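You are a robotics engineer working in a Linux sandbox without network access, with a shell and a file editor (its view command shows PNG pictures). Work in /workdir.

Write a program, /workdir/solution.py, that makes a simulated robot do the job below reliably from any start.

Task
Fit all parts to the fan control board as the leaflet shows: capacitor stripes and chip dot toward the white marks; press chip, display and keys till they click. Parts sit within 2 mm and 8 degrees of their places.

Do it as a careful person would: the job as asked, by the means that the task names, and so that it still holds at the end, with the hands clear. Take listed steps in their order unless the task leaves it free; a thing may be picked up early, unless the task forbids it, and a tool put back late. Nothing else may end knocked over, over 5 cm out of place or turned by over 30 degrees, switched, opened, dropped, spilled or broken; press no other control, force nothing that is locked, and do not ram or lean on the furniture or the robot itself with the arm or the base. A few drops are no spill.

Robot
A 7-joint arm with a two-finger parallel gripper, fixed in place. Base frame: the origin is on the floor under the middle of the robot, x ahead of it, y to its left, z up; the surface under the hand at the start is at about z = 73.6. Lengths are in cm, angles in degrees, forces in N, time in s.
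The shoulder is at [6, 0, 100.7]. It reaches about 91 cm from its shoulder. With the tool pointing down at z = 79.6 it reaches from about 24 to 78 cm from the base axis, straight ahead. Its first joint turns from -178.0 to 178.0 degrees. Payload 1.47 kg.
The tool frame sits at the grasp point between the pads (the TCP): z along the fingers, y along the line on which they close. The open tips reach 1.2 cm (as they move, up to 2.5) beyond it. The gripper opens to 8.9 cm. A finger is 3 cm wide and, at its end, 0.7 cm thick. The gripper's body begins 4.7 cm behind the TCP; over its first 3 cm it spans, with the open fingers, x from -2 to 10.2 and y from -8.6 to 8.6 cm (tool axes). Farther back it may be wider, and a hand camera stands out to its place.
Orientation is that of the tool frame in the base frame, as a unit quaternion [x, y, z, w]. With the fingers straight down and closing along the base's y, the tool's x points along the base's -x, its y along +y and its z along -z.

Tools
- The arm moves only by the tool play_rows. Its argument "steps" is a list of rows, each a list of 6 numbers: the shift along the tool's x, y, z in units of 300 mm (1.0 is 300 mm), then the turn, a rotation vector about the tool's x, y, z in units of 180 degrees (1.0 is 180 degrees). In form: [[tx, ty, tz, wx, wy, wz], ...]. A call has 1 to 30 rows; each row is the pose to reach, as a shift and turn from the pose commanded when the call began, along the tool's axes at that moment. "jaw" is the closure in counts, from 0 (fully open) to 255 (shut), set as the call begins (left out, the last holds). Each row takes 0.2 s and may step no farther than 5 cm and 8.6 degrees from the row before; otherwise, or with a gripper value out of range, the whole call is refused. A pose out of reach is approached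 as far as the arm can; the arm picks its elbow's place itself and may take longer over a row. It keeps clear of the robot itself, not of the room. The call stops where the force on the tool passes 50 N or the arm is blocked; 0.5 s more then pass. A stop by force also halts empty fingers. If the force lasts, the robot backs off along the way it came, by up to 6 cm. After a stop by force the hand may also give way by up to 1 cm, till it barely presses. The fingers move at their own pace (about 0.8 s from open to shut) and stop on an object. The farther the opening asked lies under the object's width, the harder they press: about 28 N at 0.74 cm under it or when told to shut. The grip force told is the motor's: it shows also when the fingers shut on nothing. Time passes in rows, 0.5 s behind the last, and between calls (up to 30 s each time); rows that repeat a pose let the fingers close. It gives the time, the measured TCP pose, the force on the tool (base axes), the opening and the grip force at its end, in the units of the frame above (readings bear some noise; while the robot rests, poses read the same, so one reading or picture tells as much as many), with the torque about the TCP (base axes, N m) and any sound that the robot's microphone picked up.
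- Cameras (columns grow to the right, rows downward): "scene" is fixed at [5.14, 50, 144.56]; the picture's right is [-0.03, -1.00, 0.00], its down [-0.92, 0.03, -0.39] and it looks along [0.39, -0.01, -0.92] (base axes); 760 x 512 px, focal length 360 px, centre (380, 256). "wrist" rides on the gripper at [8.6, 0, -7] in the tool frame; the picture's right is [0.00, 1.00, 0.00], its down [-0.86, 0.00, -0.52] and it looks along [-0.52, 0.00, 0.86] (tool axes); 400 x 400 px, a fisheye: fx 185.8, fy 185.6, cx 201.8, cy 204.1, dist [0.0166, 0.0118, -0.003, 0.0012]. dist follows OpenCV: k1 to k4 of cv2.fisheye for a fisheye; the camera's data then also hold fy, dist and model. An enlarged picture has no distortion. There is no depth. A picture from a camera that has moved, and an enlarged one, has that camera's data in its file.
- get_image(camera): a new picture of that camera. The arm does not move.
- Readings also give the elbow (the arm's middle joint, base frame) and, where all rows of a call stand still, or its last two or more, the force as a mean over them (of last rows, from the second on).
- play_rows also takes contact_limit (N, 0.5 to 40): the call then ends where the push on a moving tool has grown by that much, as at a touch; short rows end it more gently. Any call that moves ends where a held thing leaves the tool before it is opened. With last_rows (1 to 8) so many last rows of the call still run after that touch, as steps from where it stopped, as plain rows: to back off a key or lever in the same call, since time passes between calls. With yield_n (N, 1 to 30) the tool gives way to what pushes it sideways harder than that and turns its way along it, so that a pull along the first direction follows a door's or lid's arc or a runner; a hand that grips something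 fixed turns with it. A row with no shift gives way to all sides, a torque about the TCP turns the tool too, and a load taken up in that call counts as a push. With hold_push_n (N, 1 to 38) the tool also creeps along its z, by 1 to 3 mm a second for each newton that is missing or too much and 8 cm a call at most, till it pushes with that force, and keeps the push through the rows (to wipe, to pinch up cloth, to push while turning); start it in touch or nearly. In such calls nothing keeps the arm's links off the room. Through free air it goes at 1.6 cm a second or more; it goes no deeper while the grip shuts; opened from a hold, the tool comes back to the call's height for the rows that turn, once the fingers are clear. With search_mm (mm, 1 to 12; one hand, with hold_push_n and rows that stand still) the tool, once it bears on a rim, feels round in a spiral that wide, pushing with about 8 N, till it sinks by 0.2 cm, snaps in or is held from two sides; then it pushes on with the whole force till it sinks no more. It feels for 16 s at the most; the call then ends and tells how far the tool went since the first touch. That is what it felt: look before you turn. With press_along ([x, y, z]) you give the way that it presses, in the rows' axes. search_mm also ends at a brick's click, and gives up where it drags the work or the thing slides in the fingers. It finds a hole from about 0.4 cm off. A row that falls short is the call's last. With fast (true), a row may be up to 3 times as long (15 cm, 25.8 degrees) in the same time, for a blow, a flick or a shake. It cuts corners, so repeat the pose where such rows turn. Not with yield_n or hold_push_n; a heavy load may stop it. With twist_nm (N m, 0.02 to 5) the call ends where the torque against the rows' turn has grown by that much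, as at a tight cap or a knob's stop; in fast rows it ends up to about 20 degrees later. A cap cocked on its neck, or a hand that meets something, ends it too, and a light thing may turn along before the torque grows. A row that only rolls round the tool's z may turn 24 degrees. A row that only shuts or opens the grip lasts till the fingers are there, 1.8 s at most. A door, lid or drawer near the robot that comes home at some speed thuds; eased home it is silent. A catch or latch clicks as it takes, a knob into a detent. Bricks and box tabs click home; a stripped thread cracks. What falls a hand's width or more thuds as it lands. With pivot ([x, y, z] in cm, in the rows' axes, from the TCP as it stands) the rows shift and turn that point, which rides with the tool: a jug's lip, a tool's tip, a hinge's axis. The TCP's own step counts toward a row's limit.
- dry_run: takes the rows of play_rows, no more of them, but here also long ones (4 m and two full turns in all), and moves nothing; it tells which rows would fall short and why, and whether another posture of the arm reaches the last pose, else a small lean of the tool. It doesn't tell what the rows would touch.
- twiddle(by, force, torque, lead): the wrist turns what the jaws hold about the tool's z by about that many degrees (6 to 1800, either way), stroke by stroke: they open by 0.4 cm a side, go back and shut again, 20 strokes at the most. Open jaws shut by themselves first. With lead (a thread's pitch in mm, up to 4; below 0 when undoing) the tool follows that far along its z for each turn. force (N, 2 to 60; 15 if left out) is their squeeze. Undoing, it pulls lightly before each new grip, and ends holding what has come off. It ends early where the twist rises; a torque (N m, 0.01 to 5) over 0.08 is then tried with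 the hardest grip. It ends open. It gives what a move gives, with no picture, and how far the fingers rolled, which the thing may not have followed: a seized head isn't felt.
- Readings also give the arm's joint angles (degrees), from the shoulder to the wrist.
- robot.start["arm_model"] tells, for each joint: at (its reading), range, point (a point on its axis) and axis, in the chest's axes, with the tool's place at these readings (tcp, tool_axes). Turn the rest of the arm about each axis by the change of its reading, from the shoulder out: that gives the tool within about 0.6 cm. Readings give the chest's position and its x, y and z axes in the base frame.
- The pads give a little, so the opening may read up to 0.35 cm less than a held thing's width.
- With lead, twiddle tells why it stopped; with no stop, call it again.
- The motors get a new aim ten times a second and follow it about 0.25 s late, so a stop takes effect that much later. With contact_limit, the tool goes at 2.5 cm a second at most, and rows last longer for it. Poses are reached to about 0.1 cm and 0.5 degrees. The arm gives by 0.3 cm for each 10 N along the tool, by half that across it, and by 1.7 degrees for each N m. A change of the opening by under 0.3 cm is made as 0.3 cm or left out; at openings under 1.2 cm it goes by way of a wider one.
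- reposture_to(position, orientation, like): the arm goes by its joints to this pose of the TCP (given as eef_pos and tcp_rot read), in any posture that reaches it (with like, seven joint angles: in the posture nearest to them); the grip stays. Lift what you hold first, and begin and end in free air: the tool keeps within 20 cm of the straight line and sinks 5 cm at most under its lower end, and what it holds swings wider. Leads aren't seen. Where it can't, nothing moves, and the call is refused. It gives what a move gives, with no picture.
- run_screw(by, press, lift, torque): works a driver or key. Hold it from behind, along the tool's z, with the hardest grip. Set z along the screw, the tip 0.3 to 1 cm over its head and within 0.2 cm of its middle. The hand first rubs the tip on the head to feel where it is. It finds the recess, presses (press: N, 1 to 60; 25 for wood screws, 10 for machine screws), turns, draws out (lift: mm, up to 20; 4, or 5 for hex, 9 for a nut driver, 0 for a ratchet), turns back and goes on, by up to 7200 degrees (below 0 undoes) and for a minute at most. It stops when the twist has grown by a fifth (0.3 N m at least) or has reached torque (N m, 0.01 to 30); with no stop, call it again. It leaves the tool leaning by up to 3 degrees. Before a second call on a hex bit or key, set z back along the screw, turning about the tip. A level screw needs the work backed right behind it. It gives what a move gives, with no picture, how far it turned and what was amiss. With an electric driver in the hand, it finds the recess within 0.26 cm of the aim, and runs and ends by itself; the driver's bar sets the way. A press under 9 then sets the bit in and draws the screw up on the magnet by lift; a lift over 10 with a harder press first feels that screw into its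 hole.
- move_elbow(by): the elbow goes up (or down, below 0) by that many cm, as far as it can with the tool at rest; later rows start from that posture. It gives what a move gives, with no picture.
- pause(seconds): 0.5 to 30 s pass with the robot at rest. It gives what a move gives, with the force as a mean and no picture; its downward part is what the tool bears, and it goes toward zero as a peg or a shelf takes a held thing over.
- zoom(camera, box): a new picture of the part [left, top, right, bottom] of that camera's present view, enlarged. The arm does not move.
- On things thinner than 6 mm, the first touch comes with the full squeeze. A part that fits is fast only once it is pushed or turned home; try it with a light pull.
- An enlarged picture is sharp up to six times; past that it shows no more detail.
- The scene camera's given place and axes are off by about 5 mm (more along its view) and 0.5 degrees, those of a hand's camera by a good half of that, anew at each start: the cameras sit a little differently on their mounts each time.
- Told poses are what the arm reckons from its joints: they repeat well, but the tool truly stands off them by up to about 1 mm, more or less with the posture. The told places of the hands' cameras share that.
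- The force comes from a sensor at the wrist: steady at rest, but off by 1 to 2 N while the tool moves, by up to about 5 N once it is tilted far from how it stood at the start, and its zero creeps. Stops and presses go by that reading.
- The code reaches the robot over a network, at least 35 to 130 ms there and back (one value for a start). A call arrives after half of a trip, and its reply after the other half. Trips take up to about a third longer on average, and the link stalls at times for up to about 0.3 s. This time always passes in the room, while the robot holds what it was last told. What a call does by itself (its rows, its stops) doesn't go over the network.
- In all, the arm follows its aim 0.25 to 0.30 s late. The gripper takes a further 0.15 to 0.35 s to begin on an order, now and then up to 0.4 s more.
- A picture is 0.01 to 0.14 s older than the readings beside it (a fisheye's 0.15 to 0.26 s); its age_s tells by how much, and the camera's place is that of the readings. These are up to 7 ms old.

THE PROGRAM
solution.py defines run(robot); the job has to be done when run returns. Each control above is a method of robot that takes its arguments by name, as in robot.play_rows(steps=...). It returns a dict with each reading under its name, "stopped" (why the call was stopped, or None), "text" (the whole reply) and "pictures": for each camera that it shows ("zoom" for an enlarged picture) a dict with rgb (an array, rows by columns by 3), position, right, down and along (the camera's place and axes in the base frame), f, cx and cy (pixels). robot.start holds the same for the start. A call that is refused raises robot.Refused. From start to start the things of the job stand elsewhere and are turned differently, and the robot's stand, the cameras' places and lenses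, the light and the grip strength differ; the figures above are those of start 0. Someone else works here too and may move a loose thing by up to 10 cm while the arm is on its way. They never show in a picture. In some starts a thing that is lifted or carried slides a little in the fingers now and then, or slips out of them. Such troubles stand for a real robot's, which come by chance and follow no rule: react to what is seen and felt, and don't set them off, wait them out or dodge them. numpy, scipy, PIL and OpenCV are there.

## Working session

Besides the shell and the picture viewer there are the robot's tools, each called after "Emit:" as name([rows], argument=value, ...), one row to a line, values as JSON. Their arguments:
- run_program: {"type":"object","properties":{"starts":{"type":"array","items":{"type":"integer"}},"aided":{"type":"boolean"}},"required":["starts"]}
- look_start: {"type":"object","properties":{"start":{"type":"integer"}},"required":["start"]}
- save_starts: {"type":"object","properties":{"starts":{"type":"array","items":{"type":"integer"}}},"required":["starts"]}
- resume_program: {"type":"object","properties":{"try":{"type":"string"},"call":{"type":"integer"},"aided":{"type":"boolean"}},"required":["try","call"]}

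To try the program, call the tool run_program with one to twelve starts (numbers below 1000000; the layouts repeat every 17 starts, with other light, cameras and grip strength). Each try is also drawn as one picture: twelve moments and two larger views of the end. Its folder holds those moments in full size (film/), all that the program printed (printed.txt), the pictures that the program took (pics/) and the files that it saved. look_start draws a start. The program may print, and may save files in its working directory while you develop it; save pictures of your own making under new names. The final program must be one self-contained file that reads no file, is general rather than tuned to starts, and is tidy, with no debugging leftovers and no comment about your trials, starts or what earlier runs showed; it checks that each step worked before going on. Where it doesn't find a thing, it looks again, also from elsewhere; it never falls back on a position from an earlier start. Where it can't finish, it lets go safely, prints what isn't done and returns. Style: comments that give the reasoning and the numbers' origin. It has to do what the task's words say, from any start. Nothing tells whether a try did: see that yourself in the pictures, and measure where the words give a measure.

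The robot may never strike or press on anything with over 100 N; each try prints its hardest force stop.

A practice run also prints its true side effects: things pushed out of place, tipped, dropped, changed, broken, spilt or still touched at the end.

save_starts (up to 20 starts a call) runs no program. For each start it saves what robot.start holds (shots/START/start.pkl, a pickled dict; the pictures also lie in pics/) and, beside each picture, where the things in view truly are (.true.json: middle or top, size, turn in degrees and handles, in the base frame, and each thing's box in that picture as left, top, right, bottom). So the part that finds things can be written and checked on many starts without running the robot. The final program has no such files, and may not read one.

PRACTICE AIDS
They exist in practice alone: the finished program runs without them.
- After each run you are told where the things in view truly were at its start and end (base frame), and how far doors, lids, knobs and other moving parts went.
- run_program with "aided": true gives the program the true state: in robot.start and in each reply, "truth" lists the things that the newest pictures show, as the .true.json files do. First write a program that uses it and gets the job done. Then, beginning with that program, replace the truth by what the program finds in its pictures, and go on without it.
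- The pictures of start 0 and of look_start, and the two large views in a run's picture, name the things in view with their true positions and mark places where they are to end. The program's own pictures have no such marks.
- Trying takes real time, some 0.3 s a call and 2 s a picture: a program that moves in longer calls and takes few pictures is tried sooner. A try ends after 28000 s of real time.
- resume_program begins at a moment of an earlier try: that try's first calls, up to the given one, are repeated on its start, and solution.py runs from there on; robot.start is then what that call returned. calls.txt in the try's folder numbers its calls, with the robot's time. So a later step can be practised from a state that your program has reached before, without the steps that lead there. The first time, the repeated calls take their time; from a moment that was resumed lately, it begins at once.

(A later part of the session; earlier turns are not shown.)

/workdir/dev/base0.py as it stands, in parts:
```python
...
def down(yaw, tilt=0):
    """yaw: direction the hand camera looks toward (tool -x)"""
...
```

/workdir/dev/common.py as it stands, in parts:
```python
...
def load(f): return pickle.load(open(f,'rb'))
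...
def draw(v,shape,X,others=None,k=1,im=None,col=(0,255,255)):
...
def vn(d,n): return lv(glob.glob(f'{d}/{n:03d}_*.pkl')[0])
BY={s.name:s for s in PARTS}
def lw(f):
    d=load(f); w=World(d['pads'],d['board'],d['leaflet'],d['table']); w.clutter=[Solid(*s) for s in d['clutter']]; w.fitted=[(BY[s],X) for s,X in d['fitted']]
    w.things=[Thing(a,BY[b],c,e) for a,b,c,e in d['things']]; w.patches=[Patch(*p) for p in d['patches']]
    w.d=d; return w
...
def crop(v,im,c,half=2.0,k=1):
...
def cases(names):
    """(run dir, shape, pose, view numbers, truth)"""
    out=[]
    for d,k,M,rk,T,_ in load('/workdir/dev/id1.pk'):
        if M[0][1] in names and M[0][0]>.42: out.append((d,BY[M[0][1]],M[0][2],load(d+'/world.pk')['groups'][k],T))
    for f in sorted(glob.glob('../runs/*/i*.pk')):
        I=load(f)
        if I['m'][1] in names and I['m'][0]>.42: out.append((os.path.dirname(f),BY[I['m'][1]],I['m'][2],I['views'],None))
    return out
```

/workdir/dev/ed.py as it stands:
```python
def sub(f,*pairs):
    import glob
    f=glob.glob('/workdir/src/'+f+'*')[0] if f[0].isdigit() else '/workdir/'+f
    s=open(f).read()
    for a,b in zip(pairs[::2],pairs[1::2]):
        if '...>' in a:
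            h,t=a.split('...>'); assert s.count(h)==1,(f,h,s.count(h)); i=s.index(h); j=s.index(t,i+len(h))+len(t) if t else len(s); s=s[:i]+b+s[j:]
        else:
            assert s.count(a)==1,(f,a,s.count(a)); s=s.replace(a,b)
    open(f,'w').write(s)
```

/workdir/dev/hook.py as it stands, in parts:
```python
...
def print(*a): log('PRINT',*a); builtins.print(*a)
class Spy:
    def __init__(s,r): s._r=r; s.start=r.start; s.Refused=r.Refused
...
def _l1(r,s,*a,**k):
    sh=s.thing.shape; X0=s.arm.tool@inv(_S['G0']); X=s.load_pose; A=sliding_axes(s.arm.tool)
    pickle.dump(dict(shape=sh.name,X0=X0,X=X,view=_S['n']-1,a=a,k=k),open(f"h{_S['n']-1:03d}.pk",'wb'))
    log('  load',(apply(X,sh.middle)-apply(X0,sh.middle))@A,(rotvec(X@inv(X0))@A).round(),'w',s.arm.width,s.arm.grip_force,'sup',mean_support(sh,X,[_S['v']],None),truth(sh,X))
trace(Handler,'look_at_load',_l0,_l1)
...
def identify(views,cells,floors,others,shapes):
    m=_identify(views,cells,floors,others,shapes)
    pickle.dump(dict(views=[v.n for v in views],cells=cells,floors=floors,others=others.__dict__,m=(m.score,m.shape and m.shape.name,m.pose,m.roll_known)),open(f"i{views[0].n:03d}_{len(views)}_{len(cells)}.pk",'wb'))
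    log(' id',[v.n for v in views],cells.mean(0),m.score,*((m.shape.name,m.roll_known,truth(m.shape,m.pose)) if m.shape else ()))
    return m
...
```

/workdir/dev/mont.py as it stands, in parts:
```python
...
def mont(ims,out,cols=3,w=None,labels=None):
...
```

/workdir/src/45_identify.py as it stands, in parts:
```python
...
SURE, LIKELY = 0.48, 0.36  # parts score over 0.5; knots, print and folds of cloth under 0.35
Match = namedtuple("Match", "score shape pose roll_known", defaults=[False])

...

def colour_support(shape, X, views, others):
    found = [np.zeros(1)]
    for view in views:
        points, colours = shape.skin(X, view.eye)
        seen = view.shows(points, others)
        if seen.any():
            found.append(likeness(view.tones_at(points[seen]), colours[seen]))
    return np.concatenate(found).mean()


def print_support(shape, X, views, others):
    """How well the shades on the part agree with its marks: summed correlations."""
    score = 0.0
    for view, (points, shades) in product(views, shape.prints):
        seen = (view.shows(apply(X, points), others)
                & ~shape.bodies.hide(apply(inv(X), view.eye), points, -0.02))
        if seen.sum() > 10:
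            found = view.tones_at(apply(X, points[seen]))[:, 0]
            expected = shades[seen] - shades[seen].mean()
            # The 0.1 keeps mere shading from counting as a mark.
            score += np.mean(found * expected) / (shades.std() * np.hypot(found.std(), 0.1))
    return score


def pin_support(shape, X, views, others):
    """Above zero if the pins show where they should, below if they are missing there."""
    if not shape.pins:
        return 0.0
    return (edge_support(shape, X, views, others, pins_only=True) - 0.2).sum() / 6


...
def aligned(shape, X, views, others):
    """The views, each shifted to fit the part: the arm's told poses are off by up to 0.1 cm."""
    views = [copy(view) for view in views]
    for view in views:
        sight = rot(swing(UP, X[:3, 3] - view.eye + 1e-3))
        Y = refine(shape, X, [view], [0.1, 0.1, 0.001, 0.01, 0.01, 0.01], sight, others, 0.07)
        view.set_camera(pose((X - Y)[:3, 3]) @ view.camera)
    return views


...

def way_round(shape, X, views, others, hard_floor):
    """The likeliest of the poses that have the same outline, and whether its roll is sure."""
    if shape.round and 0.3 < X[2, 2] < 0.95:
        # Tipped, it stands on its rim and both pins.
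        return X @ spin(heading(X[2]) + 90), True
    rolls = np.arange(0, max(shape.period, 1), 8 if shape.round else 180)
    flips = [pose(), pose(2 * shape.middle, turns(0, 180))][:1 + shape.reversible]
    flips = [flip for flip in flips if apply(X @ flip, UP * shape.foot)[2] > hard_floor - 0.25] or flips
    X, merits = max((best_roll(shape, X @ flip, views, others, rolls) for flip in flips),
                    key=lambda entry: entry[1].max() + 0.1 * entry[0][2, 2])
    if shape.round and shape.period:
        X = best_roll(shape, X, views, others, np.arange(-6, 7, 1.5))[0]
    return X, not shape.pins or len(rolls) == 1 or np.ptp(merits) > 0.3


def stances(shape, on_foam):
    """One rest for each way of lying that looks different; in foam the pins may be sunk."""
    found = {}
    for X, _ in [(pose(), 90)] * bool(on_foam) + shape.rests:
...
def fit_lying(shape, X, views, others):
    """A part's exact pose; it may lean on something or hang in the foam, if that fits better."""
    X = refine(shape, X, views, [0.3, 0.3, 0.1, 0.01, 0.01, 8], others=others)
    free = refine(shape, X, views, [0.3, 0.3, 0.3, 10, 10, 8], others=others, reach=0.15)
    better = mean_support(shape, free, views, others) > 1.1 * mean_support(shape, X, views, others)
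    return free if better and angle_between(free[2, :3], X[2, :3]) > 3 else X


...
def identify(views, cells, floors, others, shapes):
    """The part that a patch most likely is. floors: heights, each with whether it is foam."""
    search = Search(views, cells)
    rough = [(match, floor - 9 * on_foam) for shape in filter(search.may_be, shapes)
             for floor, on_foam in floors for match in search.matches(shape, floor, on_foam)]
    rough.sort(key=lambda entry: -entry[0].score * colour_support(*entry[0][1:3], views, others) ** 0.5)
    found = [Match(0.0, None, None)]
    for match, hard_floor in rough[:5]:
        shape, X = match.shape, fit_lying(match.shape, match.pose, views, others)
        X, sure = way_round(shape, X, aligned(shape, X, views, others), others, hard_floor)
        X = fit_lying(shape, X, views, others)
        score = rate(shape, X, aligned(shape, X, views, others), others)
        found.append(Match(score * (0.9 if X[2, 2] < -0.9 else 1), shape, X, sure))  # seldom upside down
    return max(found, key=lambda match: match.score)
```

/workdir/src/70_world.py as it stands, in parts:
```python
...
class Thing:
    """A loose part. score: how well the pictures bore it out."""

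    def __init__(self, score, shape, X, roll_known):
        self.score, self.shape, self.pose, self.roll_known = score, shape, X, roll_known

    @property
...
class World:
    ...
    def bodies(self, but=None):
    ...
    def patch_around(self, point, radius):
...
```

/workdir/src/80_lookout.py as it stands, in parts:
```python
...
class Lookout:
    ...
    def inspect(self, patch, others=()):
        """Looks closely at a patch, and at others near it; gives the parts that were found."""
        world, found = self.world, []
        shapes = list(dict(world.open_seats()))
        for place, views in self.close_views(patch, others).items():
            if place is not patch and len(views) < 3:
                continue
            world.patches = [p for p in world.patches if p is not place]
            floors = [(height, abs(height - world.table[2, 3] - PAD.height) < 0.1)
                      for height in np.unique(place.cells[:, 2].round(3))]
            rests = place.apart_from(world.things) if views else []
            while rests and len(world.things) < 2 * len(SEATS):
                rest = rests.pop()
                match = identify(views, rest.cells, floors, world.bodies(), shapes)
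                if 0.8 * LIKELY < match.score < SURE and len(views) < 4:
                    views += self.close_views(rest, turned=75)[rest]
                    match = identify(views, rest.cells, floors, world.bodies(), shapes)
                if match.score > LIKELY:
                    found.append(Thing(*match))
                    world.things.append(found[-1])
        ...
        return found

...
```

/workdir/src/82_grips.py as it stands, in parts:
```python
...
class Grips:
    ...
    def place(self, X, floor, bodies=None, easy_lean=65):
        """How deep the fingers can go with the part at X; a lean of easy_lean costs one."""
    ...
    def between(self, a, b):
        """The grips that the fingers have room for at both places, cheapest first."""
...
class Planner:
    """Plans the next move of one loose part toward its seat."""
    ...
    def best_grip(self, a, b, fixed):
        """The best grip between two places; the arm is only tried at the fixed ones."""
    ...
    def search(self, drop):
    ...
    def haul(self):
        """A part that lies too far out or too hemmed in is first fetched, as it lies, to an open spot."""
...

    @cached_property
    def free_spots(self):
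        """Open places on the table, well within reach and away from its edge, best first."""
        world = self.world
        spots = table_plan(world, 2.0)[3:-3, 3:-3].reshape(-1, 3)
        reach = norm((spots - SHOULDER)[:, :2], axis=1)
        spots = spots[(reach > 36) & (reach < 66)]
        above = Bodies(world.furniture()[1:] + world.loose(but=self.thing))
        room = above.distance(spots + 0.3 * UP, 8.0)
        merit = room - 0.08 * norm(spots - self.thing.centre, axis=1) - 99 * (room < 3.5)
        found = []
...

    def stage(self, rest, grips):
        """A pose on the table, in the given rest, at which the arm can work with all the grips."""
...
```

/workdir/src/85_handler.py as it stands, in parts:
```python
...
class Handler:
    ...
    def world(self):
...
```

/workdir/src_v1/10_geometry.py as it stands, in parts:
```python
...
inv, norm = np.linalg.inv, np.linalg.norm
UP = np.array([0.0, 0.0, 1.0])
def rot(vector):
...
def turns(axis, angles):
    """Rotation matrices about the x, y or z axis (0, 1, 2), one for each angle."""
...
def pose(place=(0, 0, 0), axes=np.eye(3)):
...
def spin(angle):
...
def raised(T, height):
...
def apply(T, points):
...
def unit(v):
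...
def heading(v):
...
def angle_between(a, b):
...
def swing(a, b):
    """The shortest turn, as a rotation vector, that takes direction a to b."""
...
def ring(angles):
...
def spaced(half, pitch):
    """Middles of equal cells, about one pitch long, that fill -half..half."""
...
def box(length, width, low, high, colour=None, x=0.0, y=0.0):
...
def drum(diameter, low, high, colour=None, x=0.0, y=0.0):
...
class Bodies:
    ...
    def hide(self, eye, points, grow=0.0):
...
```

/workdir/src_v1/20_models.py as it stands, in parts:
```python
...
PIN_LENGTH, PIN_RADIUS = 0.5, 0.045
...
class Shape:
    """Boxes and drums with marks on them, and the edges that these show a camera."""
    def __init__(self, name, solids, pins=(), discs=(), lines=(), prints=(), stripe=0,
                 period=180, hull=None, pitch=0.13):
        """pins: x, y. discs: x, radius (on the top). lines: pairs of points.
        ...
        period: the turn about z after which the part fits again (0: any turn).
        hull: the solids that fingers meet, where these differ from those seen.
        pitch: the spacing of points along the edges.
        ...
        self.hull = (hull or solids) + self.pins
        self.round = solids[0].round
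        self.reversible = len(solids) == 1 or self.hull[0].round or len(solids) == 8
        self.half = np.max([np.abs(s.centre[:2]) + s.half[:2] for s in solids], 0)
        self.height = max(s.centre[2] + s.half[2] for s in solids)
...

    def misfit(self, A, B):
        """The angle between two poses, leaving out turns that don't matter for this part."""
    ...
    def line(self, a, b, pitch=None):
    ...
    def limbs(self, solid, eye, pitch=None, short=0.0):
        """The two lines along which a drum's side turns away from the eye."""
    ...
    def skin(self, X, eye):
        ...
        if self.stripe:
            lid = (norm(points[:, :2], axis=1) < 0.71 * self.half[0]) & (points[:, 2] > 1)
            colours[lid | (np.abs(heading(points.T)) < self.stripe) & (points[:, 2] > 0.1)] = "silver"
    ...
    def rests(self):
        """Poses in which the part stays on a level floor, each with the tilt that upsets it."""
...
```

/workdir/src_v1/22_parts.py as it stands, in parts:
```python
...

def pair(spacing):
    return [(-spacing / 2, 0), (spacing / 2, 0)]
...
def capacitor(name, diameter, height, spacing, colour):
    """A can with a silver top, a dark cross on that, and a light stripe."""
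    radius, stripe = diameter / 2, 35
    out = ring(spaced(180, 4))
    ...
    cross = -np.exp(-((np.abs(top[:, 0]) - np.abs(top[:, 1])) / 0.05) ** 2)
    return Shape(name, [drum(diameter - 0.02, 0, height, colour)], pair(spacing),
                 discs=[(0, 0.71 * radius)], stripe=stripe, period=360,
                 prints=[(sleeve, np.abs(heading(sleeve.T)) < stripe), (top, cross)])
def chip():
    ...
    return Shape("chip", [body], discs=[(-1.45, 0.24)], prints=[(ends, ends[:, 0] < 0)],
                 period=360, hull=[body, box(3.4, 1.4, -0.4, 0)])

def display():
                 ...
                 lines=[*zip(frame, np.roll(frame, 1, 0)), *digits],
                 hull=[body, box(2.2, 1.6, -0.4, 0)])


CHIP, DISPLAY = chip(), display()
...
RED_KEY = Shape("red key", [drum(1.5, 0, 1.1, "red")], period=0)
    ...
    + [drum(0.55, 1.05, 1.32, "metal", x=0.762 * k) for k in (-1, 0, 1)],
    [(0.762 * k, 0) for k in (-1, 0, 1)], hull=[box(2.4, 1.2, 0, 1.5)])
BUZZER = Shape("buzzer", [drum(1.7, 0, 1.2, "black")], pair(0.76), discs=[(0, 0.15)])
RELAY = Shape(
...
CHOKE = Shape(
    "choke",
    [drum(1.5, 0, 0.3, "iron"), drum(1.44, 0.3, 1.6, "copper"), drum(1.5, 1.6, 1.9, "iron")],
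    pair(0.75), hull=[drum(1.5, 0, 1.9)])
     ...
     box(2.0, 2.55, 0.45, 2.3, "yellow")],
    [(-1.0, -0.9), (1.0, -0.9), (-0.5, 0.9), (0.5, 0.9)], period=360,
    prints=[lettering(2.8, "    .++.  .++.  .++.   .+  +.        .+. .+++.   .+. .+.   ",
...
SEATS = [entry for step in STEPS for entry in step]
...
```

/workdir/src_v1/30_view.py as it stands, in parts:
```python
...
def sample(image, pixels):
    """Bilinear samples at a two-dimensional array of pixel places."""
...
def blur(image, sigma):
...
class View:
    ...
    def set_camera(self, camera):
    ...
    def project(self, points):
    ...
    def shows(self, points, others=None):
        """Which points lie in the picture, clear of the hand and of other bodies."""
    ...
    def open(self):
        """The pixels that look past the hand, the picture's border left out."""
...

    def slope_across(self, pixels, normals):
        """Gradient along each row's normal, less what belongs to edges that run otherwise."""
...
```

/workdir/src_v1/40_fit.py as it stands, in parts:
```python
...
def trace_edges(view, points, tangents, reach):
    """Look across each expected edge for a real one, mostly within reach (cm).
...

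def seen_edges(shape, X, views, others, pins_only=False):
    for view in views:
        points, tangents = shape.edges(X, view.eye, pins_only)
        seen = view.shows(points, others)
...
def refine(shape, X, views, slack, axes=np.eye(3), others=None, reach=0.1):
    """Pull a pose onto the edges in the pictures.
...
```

View /workdir/v/a.png

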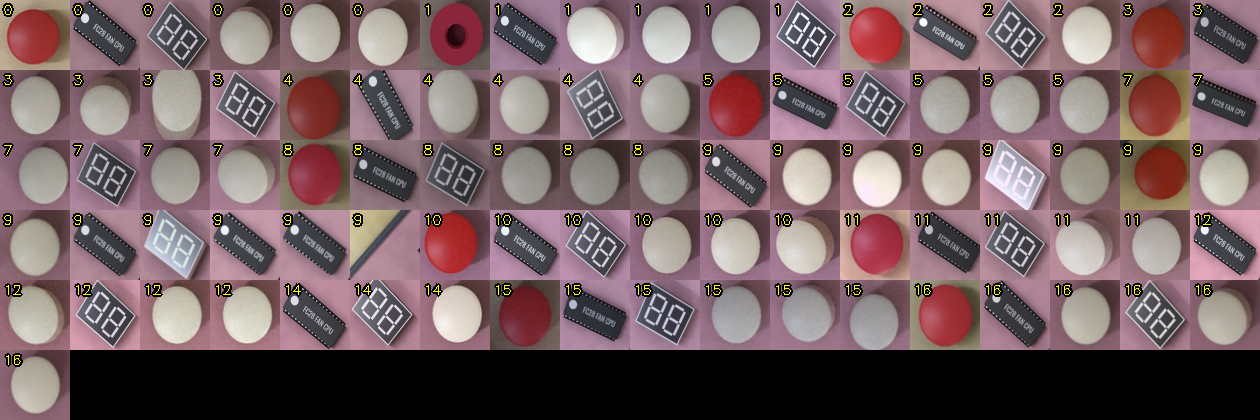

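```bash
cd /workdir/dev && cp -r ../src ../src_v2 && python3 - <<'E'
from ed import sub
sub('20',
'''                 period=180, hull=None, pitch=0.13):''','''                 period=180, reversible=True, hull=None, pitch=0.13):''',
'''        hull: the solids that fingers''','''        reversible: whether its outline is much the same upside down.
        hull: the solids that fingers''',
'''        self.round = solids[0].round
        self.reversible = len(solids) == 1 or self.hull[0].round or len(solids) == 8
''','''        self.round, self.reversible = solids[0].round, reversible
''',
'''    def edges(self, X, eye, pins_only=False):...>        points, tangents = (np.vstack(e) for e in zip(*edges))
''','''    def edges(self, X, eye):
        """Points and tangents (base frame) of the edges that the part shows at pose X."""
        eye = apply(inv(X), eye)
        edges = [(self.points, self.tangents)]
        edges += [e for pin in self.pins for e in self.limbs(pin, eye, 0.07, short=0.15)]
        edges += [e for s in self.solids if s.round for e in self.limbs(s, eye)]
        for p in ring(np.array([-1, 1]) * self.stripe) * self.half[0] if self.stripe else ():
            if angle_between(p, (eye - p) * [1, 1, 0]) < 70:
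                edges.append(self.line(p + 0.3 * UP, p + (self.height - 0.1) * UP))
        points, tangents = (np.vstack(e) for e in zip(*edges))
''')
sub('22',
'''    radius, stripe = diameter / 2, 35''','''    radius, stripe = (diameter - SLIMMER) / 2, 35''',
'''[drum(diameter - 0.02, 0, height, colour)], pair(spacing),
                 discs=[(0, 0.71 * radius)], stripe=stripe, period=360,''','''[drum(2 * radius, 0, height, colour)], pair(spacing),
                 discs=[(0, 0.73 * radius)], stripe=stripe, period=360, hull=[drum(diameter, 0, height)],''',
'''def pair(spacing):''','''SLIMMER = 0.05  # a drum looks this much thinner than the fingers find it


def pair(spacing):''',
'''                 period=360, hull=[body, box(3.4''','''                 period=360, reversible=False, hull=[body, box(3.4''',
'''                 hull=[body, box(2.2, 1.6, -0.4, 0)])
''','''                 reversible=False, hull=[body, box(2.2, 1.6, -0.4, 0)])


def key(name, diameter, colour):
    """A cap that is plain but for the dark bore in its underside."""
    underside = np.vstack([ring(spaced(180, 20)) * radius for radius in (0.15, 0.47)])
    return Shape(name, [drum(diameter, 0, 1.1, colour)], period=0,
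                 prints=[(underside, norm(underside, axis=1) > 0.3)])
''',
'''WHITE_KEY = Shape(...>"red")], period=0)
''','''WHITE_KEY, RED_KEY = key("white key", 1.23, "white"), key("red key", 1.49, "red")
''',
'''for k in (-1, 0, 1)], hull=[box(2.4''','''for k in (-1, 0, 1)], reversible=False, hull=[box(2.4''',
'''[drum(1.7, 0, 1.2, "black")], pair(0.76), discs=[(0, 0.15)])''','''[drum(1.7 - SLIMMER, 0, 1.2, "black")], pair(0.76), discs=[(0, 0.15)],
               hull=[drum(1.7, 0, 1.2)])''',
'''[drum(1.5, 0, 0.3, "iron"), drum(1.44, 0.3, 1.6, "copper"), drum(1.5, 1.6, 1.9, "iron")]''','''[drum(1.46, 0, 0.3, "iron"), drum(1.4, 0.3, 1.6, "copper"), drum(1.46, 1.6, 1.9, "iron")]''',
'''(0.5, 0.9)], period=360,''','''(0.5, 0.9)], period=360, reversible=False,''')
sub('20','< 0.71 * self','< 0.73 * self')
sub('40','views, others, pins_only=False):\n    for view in views:\n        points, tangents = shape.edges(X, view.eye, pins_only)','views, others):\n    for view in views:\n        points, tangents = shape.edges(X, view.eye)',
'''def edge_support(...>    return np.concatenate(found)
''','''def edge_support(shape, X, views, others=None):
    """How well the pictures bear out the edges that should be visible (0 to 1)."""
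    found = [np.zeros(5)]  # so that a few points prove little
    for view, points, tangents in seen_edges(shape, X, views, others):
        _, offsets, clear, sigma = trace_edges(view, points, tangents, 0.27 * shape.pitch)
        found.append(clear * np.exp(-0.5 * (offsets / sigma) ** 2))
    return np.concatenate(found).mean()
''')
sub('30','''    def slope_across(''','''    @cached_property
    def streaks(self):
        """How much each pixel stands out from the 0.6 cm around it, as a pin does (0 to 1)."""
        image = np.clip(self.rgb, 0, 255).astype(np.uint8)
        scale = self.lens["f"] / 21  # pixels per cm in a close view
        detail = blur(np.float32(image) - cv2.medianBlur(image, int(0.6 * scale) | 1), 0.8)
        strength = ((detail @ self.OPPONENT.T) ** 2).sum(2)
        return blur(strength / (strength + 30 * np.median(strength) + 30), 0.035 * scale)

    def slope_across(''')
sub('45','''            # The 0.1 keeps mere shading from counting as a mark.
            score += np.mean(found * expected) / (shades.std() * np.hypot(found.std(), 0.1))
''','''            # The 0.1 keeps mere shading from counting as a mark; a missing mark counts against.
            score += np.mean(found * expected) / (shades.std() * np.hypot(found.std(), 0.1)) - 0.25
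''','''    if not shape.pins:
        return 0.0...>(len(support) + 5)
''','''    score = 0.0
    for view, pin in product(views, shape.pins):
        points = pin.centre + np.outer(np.linspace(-0.2, 0.15, 6), UP)
        seen = (view.shows(apply(X, points), others)
                & ~shape.bodies.hide(apply(inv(X), view.eye), points, 0.06))
        score += (sample(view.streaks, view.project(apply(X, points))[None])[0] - 0.25) @ seen / 6
    return score
''',
'''        view.set_camera(pose((X - Y)[:3, 3]) @ view.camera)
''','''        view.set_camera(pose((X - Y)[:3, 3]) @ view.camera)
''',
'''def best_roll(...>np.ptp(merits) > 0.3
''','''def way_round(shape, X, views, others, hard_floor):
    """The likeliest of the poses that have the same outline, and whether it clearly leads."""
    def merit(Y):
        return pin_support(shape, Y, views, others) + print_support(shape, Y, views, others)

    if shape.round and shape.pins and 0.3 < X[2, 2] < 0.95:
        # Tipped, it stands on its rim and both pins.
        return X @ spin(heading(X[2]) + 90), True
    flips = [X, X @ pose(2 * shape.middle, turns(0, 180))][:1 + shape.reversible]
    flips = [Y for Y in flips if apply(Y, UP * shape.foot)[2] > hard_floor - 0.25] or flips
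    poses = [Y @ spin(roll) for Y in flips for roll in range(0, shape.period or 1, 6 if shape.round else 180)]
    merits = np.array([merit(Y) + 0.03 * Y[2, 2] for Y in poses])
    X = poses[merits.argmax()]
    lead = merits.max() - merits[[shape.misfit(X, Y) > 45 for Y in poses]].max(initial=-9)
    if shape.round and shape.pins:
        X = max((X @ spin(roll) for roll in np.arange(-4.5, 5, 1.5)), key=merit)
    return X, lead > 0.15 or shape is DISPLAY
''','''Match(score * (0.9 if X[2, 2] < -0.9 else 1), shape, X, sure))  # seldom upside down''','''Match(score * (0.9 if X[2, 2] < -0.9 else 1), shape, X, sure))  # seldom upside down''')
E
cd ..; grep -n 'edge_support' src/6*.py; sed -i 's/mean_support/edge_support/g' src/*.py dev/hook.py; sed -i 's/edge_support(shape, \(Y\|same\), views, None)/edge_support(shape, \1, views)/' src/85*; cd dev; cat > u6.py <<'E'
from common import *
def one(c):
    d,sh,X,g,T=c; vs=aligned(sh,X,[vn(d,n) for n in g],None); t=time.time()
    Y,sure=way_round(sh,X,vs,None,0); t=time.time()-t
    ims=[crop(v,draw(v,sh,Y,k=2),apply(Y,-.2*UP),.8,2) for v in vs[:3]] if sh.round and sh.pins and abs(Y[2,2])<.3 else []
    return d,sh.name,round(angle_between(Y[:3,2],UP)),round(sh.misfit(X,Y)),sure,round(t,1),T and T.get('tilt'),ims,round(pin_support(sh,Y,vs,None),1)
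R=Pool(2).map(one,cases(list(BY)))
from collections import Counter
print(Counter(r[1] for r in R)); print(max(r[5] for r in R))
for r in R:
    if r[3]>4 or not r[4]: print(r[0][8:],*r[1:7],r[8])
pickle.dump(R,open('u6.pk','wb'))
E
python3 u6.py
```

```text
src/60_furniture.py:67:                      * edge_support(shape, X, views).mean()))
Counter({'relay': 59, 'white key': 49, 'purple capacitor': 36, 'brown capacitor': 33, 'buzzer': 30, 'yellow capacitor': 22, 'chip': 21, 'grey capacitor': 21, 'choke': 20, 'red key': 19, 'display': 18, 'terminal strip': 17, 'cooler': 16, 'transformer': 14})
0.6
014_start0 choke 90 25 True 0.1 90 2.5
014_start0 display 0 0 False 0.0 None 0.0
014_start20 relay 180 180 False 0.1 0 0.8
014_start20 choke 90 8 True 0.1 90 2.0
014_start20 display 0 0 False 0.0 None 0.0
014_start20 purple capacitor 3 4 False 0.3 0 0.0
014_start21 relay 180 180 False 0.1 0 0.8
014_start21 purple capacitor 0 0 False 0.3 0 0.0
014_start21 display 0 0 False 0.0 0 0.0
014_start24 relay 176 180 True 0.1 0 0.9
014_start24 relay 180 180 False 0.1 0 1.0
014_start24 display 0 0 False 0.0 None 0.0
014_start24 purple capacitor 180 180 True 0.3 0 1.9
014_start24 purple capacitor 180 180 True 0.3 0 0.9
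014_start27 relay 0 0 False 0.1 0 0.0
014_start27 display 3 0 False 0.0 None 0.0
014_start27 purple capacitor 180 180 False 0.3 0 2.2
014_start27 purple capacitor 180 180 True 0.3 0 2.8
014_start28 choke 90 8 True 0.1 90 2.5
014_start28 relay 180 180 True 0.1 0 1.0
014_start28 buzzer 180 180 False 0.1 0 0.2
014_start28 display 0 0 False 0.0 None 0.0
014_start28 brown capacitor 180 180 False 0.3 0 1.4
014_start28 purple capacitor 180 180 True 0.3 0 2.0
014_start28 purple capacitor 180 180 True 0.3 0 2.5
014_start29 choke 90 11 True 0.1 90 1.5
014_start29 relay 180 180 True 0.1 0 1.3
014_start29 relay 0 0 False 0.1 0 0.0
014_start29 display 0 0 False 0.0 None 0.0
014_start29 buzzer 176 180 False 0.1 4 0.1
014_start31 relay 176 180 True 0.1 0 1.0
014_start31 display 0 0 False 0.0 None 0.0
014_start31 brown capacitor 0 0 False 0.3 0 0.0
014_start31 purple capacitor 180 180 True 0.3 0 2.1
014_start32 relay 180 180 False 0.1 0 0.1
014_start32 display 0 0 False 0.0 None 0.0
014_start32 purple capacitor 180 180 True 0.3 0 2.4
016_start1 red key 180 180 True 0.0 None 0.0
016_start1 choke 90 23 True 0.1 90 2.7
016_start1 display 0 0 False 0.0 None 0.0
016_start1 purple capacitor 0 0 False 0.3 0 0.0
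016_start2 buzzer 32 19 True 0.0 31 0.2
016_start2 brown capacitor 90 179 True 0.3 90 2.1
016_start2 display 0 0 False 0.0 0 0.0
016_start22 buzzer 4 4 False 0.1 0 0.0
016_start22 display 0 0 False 0.0 None 0.0
016_start25 display 0 0 False 0.0 None 0.0
016_start25 purple capacitor 180 180 False 0.3 0 2.3
016_start26 choke 90 9 True 0.1 90 1.8
016_start26 purple capacitor 0 0 False 0.3 0 0.0
016_start26 display 0 0 False 0.0 None 0.0
016_start33 choke 90 5 True 0.1 90 2.7
016_start33 display 0 0 False 0.0 None 0.0
019_start9 purple capacitor 0 0 False 0.3 None 0.0
019_start9 display 0 0 False 0.0 None 0.0
019_start9 choke 90 17 True 0.1 None 1.3
019_start9 buzzer 177 14 True 0.1 None 3.4
019_start9 buzzer 177 180 True 0.1 None 3.2
019_start9 chip 0 180 True 0.0 None 0.0
019_start9 buzzer 90 17 True 0.1 None 2.2
019_start9 buzzer 90 5 True 0.1 None 3.3
019_start9 buzzer 90 5 True 0.1 None 3.3
019_start9 choke 90 12 True 0.1 None 2.1
020_start1 purple capacitor 0 2 False 0.3 None 0.0
020_start1 red key 180 180 True 0.0 None 0.0
020_start1 choke 90 14 True 0.1 None 2.8
020_start1 display 0 0 False 0.0 None 0.0
020_start1 red key 180 180 True 0.0 None 0.0
020_start1 red key 180 180 True 0.0 None 0.0
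020_start1 red key 180 180 True 0.0 None 0.0
020_start1 red key 180 180 True 0.0 None 0.0
020_start1 choke 90 6 True 0.1 None 2.6
020_start2 purple capacitor 180 180 False 0.3 None 1.0
020_start2 brown capacitor 90 179 True 0.3 None 2.0
020_start2 display 0 0 False 0.0 None 0.0
020_start2 brown capacitor 180 165 False 0.3 None 2.9
020_start2 choke 90 5 True 0.1 None 2.4
```

```bash
cd /workdir/dev && sed -i 's/edge_support(shape, X, views).mean()/edge_support(shape, X, views)/' ../src/60* && python3 - <<'E'
from ed import sub
sub('45','''            score += np.mean(found * expected) / (shades.std() * np.hypot(found.std(), 0.1)) - 0.25
''','''            agreement = np.mean(found * expected) / np.hypot(found.std(), 0.1)
            score += (agreement - 0.25 * expected.std()) / shades.std()
''','''        points = pin.centre + np.outer...>@ seen / 6
''','''        points = pin.centre + np.outer(np.linspace(-0.2, 0.15, 6), UP)
        hidden = shape.bodies.hide(apply(inv(X), view.eye), points, 0.06)
        points = apply(X, points)
        aside = np.cross(X[:3, 2], unit(points[0] - view.eye))  # short for a pin seen end on
        left, on, right = sample(view.streaks, view.project(
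            points + np.outer([-0.15, 0, 0.15], unit(aside))[:, None]))
        seen = view.shows(points, others) & ~hidden
        score += np.mean((on - np.minimum(left, right) - 0.2) * seen) * norm(aside)
''')
E
sed -i "s/if r\[3\]>4 or not r\[4\]:/if (r[3]>30 or not r[4]) and r[1]!='display':/" u6.py; python3 u6.py | tail -n +3
```

```text
014_start0 choke 90 1 False 0.1 90 1.9
014_start24 relay 176 180 True 0.1 0 0.2
014_start27 purple capacitor 180 180 False 0.3 0 0.1
014_start27 purple capacitor 180 180 True 0.3 0 0.2
014_start28 buzzer 180 180 True 0.1 0 0.3
014_start28 brown capacitor 180 180 True 0.3 0 0.5
014_start28 purple capacitor 180 180 True 0.4 0 0.1
014_start29 yellow capacitor 0 0 False 0.1 0 0.0
014_start29 buzzer 176 180 False 0.1 4 0.2
016_start1 red key 180 180 True 0.0 None 0.0
016_start22 buzzer 176 180 False 0.1 0 0.1
019_start9 buzzer 177 180 True 0.1 None 1.3
019_start9 chip 0 180 True 0.0 None 0.0
020_start1 red key 180 180 True 0.0 None 0.0
020_start1 red key 180 180 True 0.0 None 0.0
020_start1 red key 180 180 True 0.0 None 0.0
020_start1 red key 180 180 True 0.0 None 0.0
020_start1 red key 180 180 True 0.0 None 0.0
020_start2 brown capacitor 180 165 False 0.4 None 1.7
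```

```bash
cd /workdir/dev && sed -i 's/merit(Y) + 0.03 \* Y\[2, 2\] for Y in poses\])/merit(Y) + 0.35 * Y[2, 2] for Y in poses])  # parts seldom stand on their heads/' ../src/45* && python3 u6.py | tail -n +3 | grep -v 'red key'; awk '/===== brown capacitor \(0.3/,/tap/' ../runs/020_start2/log.txt | grep -e plan -e ' id' -e PRINT | cut -c22-150; python3 - <<'E'
from common import *
R=[r for r in load('u6.pk') if r[7] and r[1]=='choke']
mont([i for r in R for i in (r[7]*3)[:3]],'/workdir/v/a.png',9,135,[r[0][8:] if k==0 else '' for r in R for k in range(3)])
E
```

```text
014_start0 choke 90 1 False 0.1 90 1.9
014_start27 purple capacitor 0 1 False 0.3 0 0.0
014_start28 buzzer 0 5 False 0.1 0 0.0
014_start29 buzzer 4 5 False 0.1 4 0.0
016_start22 buzzer 4 4 False 0.1 0 0.0
019_start9 buzzer 177 180 True 0.1 None 1.3
019_start9 chip 0 180 True 0.0 None 0.0
020_start2 brown capacitor 180 165 False 0.3 None 1.7
   plan r70 t90 -> t180 [ 70.13 -14.76  76.06] c3.3 w1.6 lean35/55 tip[-0.2 -0.1  1.2] y[-0.64  0.77 -0.  ]
  id [246, 247, 248] [ 70.13 -14.76  73.46] 0.5 brown capacitor True T[0.03 0.03 0.05] tilt 180/180 yaw -166
   plan r66 t180 -> t90 [ 47.6  -32.58  74.24] c3.1 w1.6 lean35/55 tip[0.5 0.3 1.5] y[-0.5   0.87  0.  ]
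]  id [252, 253, 254] [ 48.73 -31.93  73.46] 0.61 brown capacitor True T[-0.01  0.03  0.06] tilt 90/90 yaw -0
]   plan r54 t90 -> seat c3.8 w1.6 lean65/25 tip[-0.7 -0.   1.5] y[-0.02  1.   -0.  ]
```

View /workdir/v/a.png

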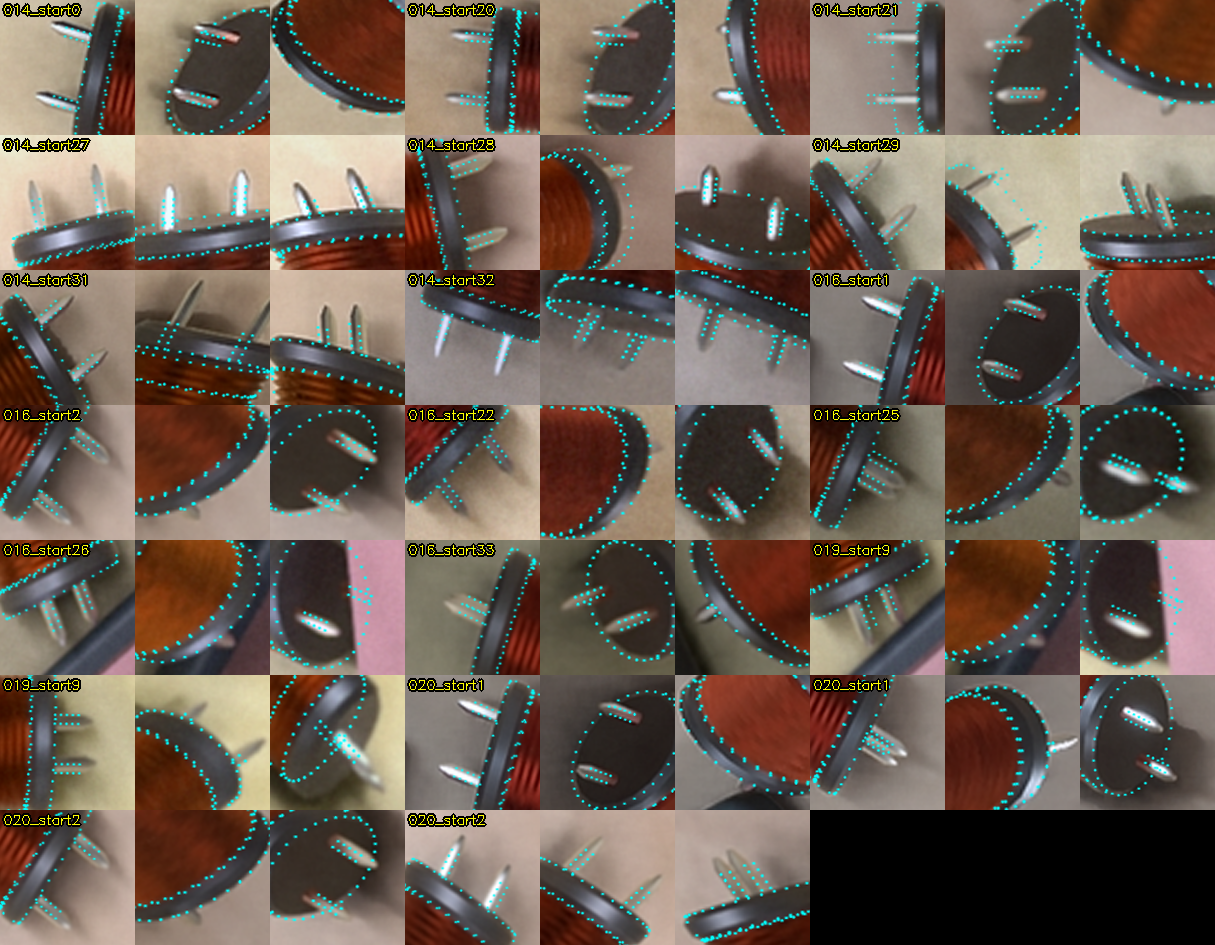

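```bash
cd /workdir/dev && python3 - <<'E'
from ed import sub
sub('45','''Match = namedtuple("Match", "score shape pose roll_known", defaults=[False])''','''Match = namedtuple("Match", "score shape pose way_is_clear", defaults=[False])''',
'''shape.misfit(X, Y) > 45 for Y in poses]].max(initial=-9)''','''shape.misfit(X, Y) > 15 for Y in poses]].max(initial=-9)''',
'''    return X, lead > 0.15 or shape is DISPLAY''','''    return X, lead > 0.25 or X[2, 2] > 0.95  # upright, it shows no more from elsewhere''',
'''    X = refine(shape, X, views, [0.3, 0.3, 0.1, 0.01, 0.01, 8], others=others)
''','''    # The two edges of a flange, 0.3 cm apart, are easily taken for each other.
    starts = [X @ pose(UP * z) for z in ((0, -0.3, 0.3) if shape is CHOKE else (0,))]
    X = max((refine(shape, Y, views, [0.3, 0.3, 0.1, 0.01, 0.01, 8], others=others) for Y in starts),
            key=lambda Y: edge_support(shape, Y, views, others))
''')
sub('70','''    def __init__(self, score, shape, X, roll_known):
        self.score, self.shape, self.pose, self.roll_known = score, shape, X, roll_known
''','''    def __init__(self, score, shape, X):
        self.score, self.shape, self.pose = score, shape, X

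    @property
    def roll_known(self):
        """Only their pins tell how the buzzer and the choke are turned."""
        return self.shape not in (BUZZER, CHOKE) or self.pose[2, 2] < 0.95
''')
sub('80','if 0.8 * LIKELY < match.score < SURE and len(views) < 4:','''doubtful = match.score < SURE or not match.way_is_clear
                if doubtful and match.score > 0.8 * LIKELY and len(views) < 4:''','Thing(*match)','Thing(*match[:3])')
sub('dev/hook.py','m.pose,m.roll_known))','m.pose,m.way_is_clear))','m.shape.name,m.roll_known','m.shape.name,m.way_is_clear')
sub('dev/common.py','Thing(a,BY[b],c,e)','Thing(a,BY[b],c)'); sub('dev/res.py','Thing(a,BY[b],c,e)','Thing(a,BY[b],c)')
E
cat > u7.py <<'E'
from common import *
def one(c):
    d,sh,X,g,T=c; sh=BY[sh.name]; vs=[vn(d,n) for n in g]; W=load(d+'/world.pk'); w=World(W['pads'],W['board'],W['leaflet'],W['table'])
    p=w.patch_around(apply(X,sh.middle),1.0); fl=[(h,abs(h-w.table[2,3]-1.4)<.1) for h in np.unique(p.cells[:,2].round(3))]
    m=identify(vs,p.cells,fl,w.bodies(),[sh])
    if not m.shape: return f'{d} {sh.name} none'
    e=apply(m.pose,UP*(sh.height+sh.foot)/2)-T['centre']; tl=angle_between(m.pose[:3,2],UP)
    if norm(e)>.22 or abs(tl-T.get('tilt',0))>5 or not m.way_is_clear or m.score<.5: return f"{d[8:]} {sh.name} {m.score:.2f} {e.round(2)} {tl:.0f}/{T.get('tilt')} {m.way_is_clear}"
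C=[c for c in cases(sys.argv[1:]) if c[4]]; print(len(C))
print(*filter(None,Pool(2).map(one,C)),sep='\n')
E
time python3 u7.py choke buzzer 'brown capacitor' 'yellow capacitor' cooler 'grey capacitor' 'purple capacitor'
```

```text
117
014_start0 choke 0.56 [-0.02  0.01  0.28] 90/90 False
014_start0 buzzer 0.62 [-0.12  0.14  0.17] 31/31 True
014_start0 cooler 0.67 [0.03 0.09 0.14] 90/90 False
014_start0 grey capacitor 0.70 [-0.03  0.09  0.25] 90/90 True
014_start20 buzzer 0.61 [-0.05 -0.02 -0.22] 31/31 True
014_start20 cooler 0.42 [-0.09  0.19  0.1 ] 90/90 True
014_start24 purple capacitor 0.61 [0.16 0.1  0.09] 5/0 True
014_start27 yellow capacitor 0.55 [-0.24  0.03  0.04] 90/90 True
014_start27 choke 0.65 [-0.2   0.05 -0.15] 90/90 True
014_start27 brown capacitor 0.50 [-0.1   0.07 -0.05] 0/0 True
014_start27 purple capacitor 0.27 [-0.13 -0.1   0.32] 180/0 False
014_start28 yellow capacitor 0.55 [0.04 0.05 0.23] 90/90 True
014_start28 cooler 0.50 [-0.21  0.12 -0.04] 90/90 True
014_start31 choke 0.41 [ 0.02 -0.06  0.1 ] 90/90 True
014_start31 brown capacitor 0.43 [-0.22 -0.04 -0.11] 90/90 True
014_start32 buzzer 0.45 [0.11 0.04 0.01] 31/31 True
014_start32 brown capacitor 0.45 [ 0.05  0.23 -0.03] 83/90 True
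016_start1 choke 0.70 [-0.05  0.04 -0.03] 90/90 False
016_start2 choke 0.67 [-0.04 -0.07 -0.03] 90/90 False
016_start22 choke 0.59 [0.03 0.04 0.  ] 90/90 False
016_start22 buzzer 0.61 [ 0.04 -0.02  0.03] 5/0 True
016_start25 choke 0.61 [-0.04  0.06 -0.07] 90/90 False
real	1m14.404s
user	2m24.855s
sys	0m1.337s
```

```bash
cd /workdir/dev && python3 - <<'E'
from ed import sub
sub('82','''            self.rests.append(pose(UP * PIN_LENGTH))  # from there it only tips onto its rim
''','''            self.rests.append(pose(UP * PIN_LENGTH))  # from there it only tips onto its rim
        self.releases = self.rests
        if not shape.period:
            # A key is too small to be turned 90 degrees between these fingers. It is let go
            # 20 degrees short of that, well past its balance, and tips the rest of the way.
            def tilted(angle):
                cosine, sine, _ = ring(angle)
                return pose(UP * (shape.half[0] * sine - shape.height * min(cosine, 0)),
                            turns(0, -angle) @ turns(2, -roll))

            self.rests = [tilted(angle) for angle in (0, 0, 90, 90)]
            self.releases = [tilted(angle) for angle in (0, 25, 90, 110)]
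''','''raised(X, drop), 0.0) for X in self.rests]''','''raised(X, drop), 0.0) for X in self.releases]''',
'''        return self.search(0.0) or self.search(0.7) or self.haul()''','''        return self.search(0.0) or self.search(0.7) or self.haul()''')
E
cat p3.py; sed -i 's/,True)/)/' p3.py
```

```text
from common import *
def job(a):
    shape,seat=SEATS[a]; w=lw('../runs/019_start9/p0323.pk'); w.things=[]; w.fitted=[(s,pose(p)) for s,p in SEATS[:a]]; out=[]
    rng=np.random.default_rng(a)
    for X in stances(shape,False):
        X=spin(rng.uniform(0,360))@X@spin(rng.uniform(0,360)*(shape.round and abs(X[2,2])<.1)); X[:3,3]+=[58,30,w.table[2,3]]; t=Thing(1,shape,X,True); w.things=[t]; s=f'{shape.name[:8]} t{angle_between(X[:3,2],UP):.0f}x{abs(X[2,0]):.0f}'; t0=time.time()
        for _ in range(5):
            try: g,Y=Planner(w,t,seat).plan()
            except Trouble: s+=' FAIL'; break
            if Y is None: s+=f' seat c{g.cost:.1f}'; break
            low=apply(Y,np.vstack([surface(h,.2) for h in shape.hull]))[:,2].min()-w.table[2,3]
            s+=f' >t{angle_between(Y[:3,2],UP):.0f}{"d"*int(low>.3)} c{g.cost:.1f}'; t.pose=raised(Y,-low)
        out.append(s+f' {time.time()-t0:.1f}s')
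    return '\n'.join(out)
if __name__=='__main__':
    for s in Pool(2).imap(job,[0,1,3,5,6,7,9,12,14,15,16,17,18,19]): print(s)
```

```bash
cd /workdir/dev && python3 - <<'E'
from ed import sub
sub('dev/p3.py',"; t.pose=raised(Y,-low)\n","""; t.pose=raised(Y,-low)
            if not shape.period:
                z=Y[:3,2]; to=UP*np.sign(z[2]) if abs(z[2])>.7 else unit(z*[1,1,0]); R=rot(swing(z,to))@Y[:3,:3]; c=apply(Y,shape.middle); c[2]=w.table[2,3]+(.55 if to[2] else shape.half[0]); t.pose=pose(c-R@shape.middle,R)
""","[0,1,3,5,6,7,9,12,14,15,16,17,18,19]","eval(sys.argv[1])")
E
python3 p3.py [2,3,4,5]
```

```text
white ke t90x0 >t90 c0.9 seat c5.4 0.8s
white ke t0x0 seat c1.3 0.3s
white ke t180x0 >t110 c2.8 >t90 c0.8 seat c5.3 1.9s
white ke t90x0 >t90 c0.9 seat c5.3 0.3s
white ke t0x0 seat c1.3 0.5s
white ke t180x0 >t110 c2.8 >t90 c0.8 seat c5.3 2.0s
white ke t90x1 >t90 c0.9 seat c5.3 0.2s
white ke t0x0 seat c1.3 0.3s
white ke t180x0 >t110 c2.9 >t90 c0.8 seat c5.3 2.0s
red key t90x0 >t90 c0.8 seat c5.3 0.9s
red key t0x0 seat c1.4 0.7s
red key t180x0 >t110 c2.8 >t90 c0.8 seat c5.4 2.2s
```

```bash
cd /workdir/dev && python3 - <<'E'
from common import *
a=5; shape,seat=SEATS[a]; w=lw('../runs/019_start9/p0323.pk'); w.things=[]; w.fitted=[(s,pose(p)) for s,p in SEATS[:a]]
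X=spin(40)@stances(shape,False)[0]@spin(77); X[:3,3]+=[58,30,w.table[2,3]]; t=Thing(1,shape,X); w.things=[t]
P=Planner(w,t,seat); s=P.grips.place(X,P.floor,P.bodies); print(X[2])
for R in P.releases:
    b=P.grips.place(R,0.); g=next(P.grips.between(s,b),None); g2=P.best_grip(s,b,[s]); print(R[2],g and g.cost,g2.cost)
    if g2.width: print(angle_between((X@g2.tool)[:3,2],-UP),angle_between((R@g2.tool)[:3,2],-UP),P.stage(R,[g2]) is not None)
E
```

```text
[ 0.225 -0.974  0.    73.869]
[0. 0. 1. 0.] None inf
[ 0.095 -0.412  0.906  0.315] 3.01287278266099 3.3537202104237016
55.000000000020066 9.999999999999975 True
[ 0.225 -0.974  0.     0.745] 0.628376286181483 0.822904630100733
5.7291965090832876e-05 0.0 True
[ 0.211 -0.916 -0.342  1.076] 1.2150164374322445 1.39726300210422
5.7291965090832876e-05 19.999999999999993 True
```

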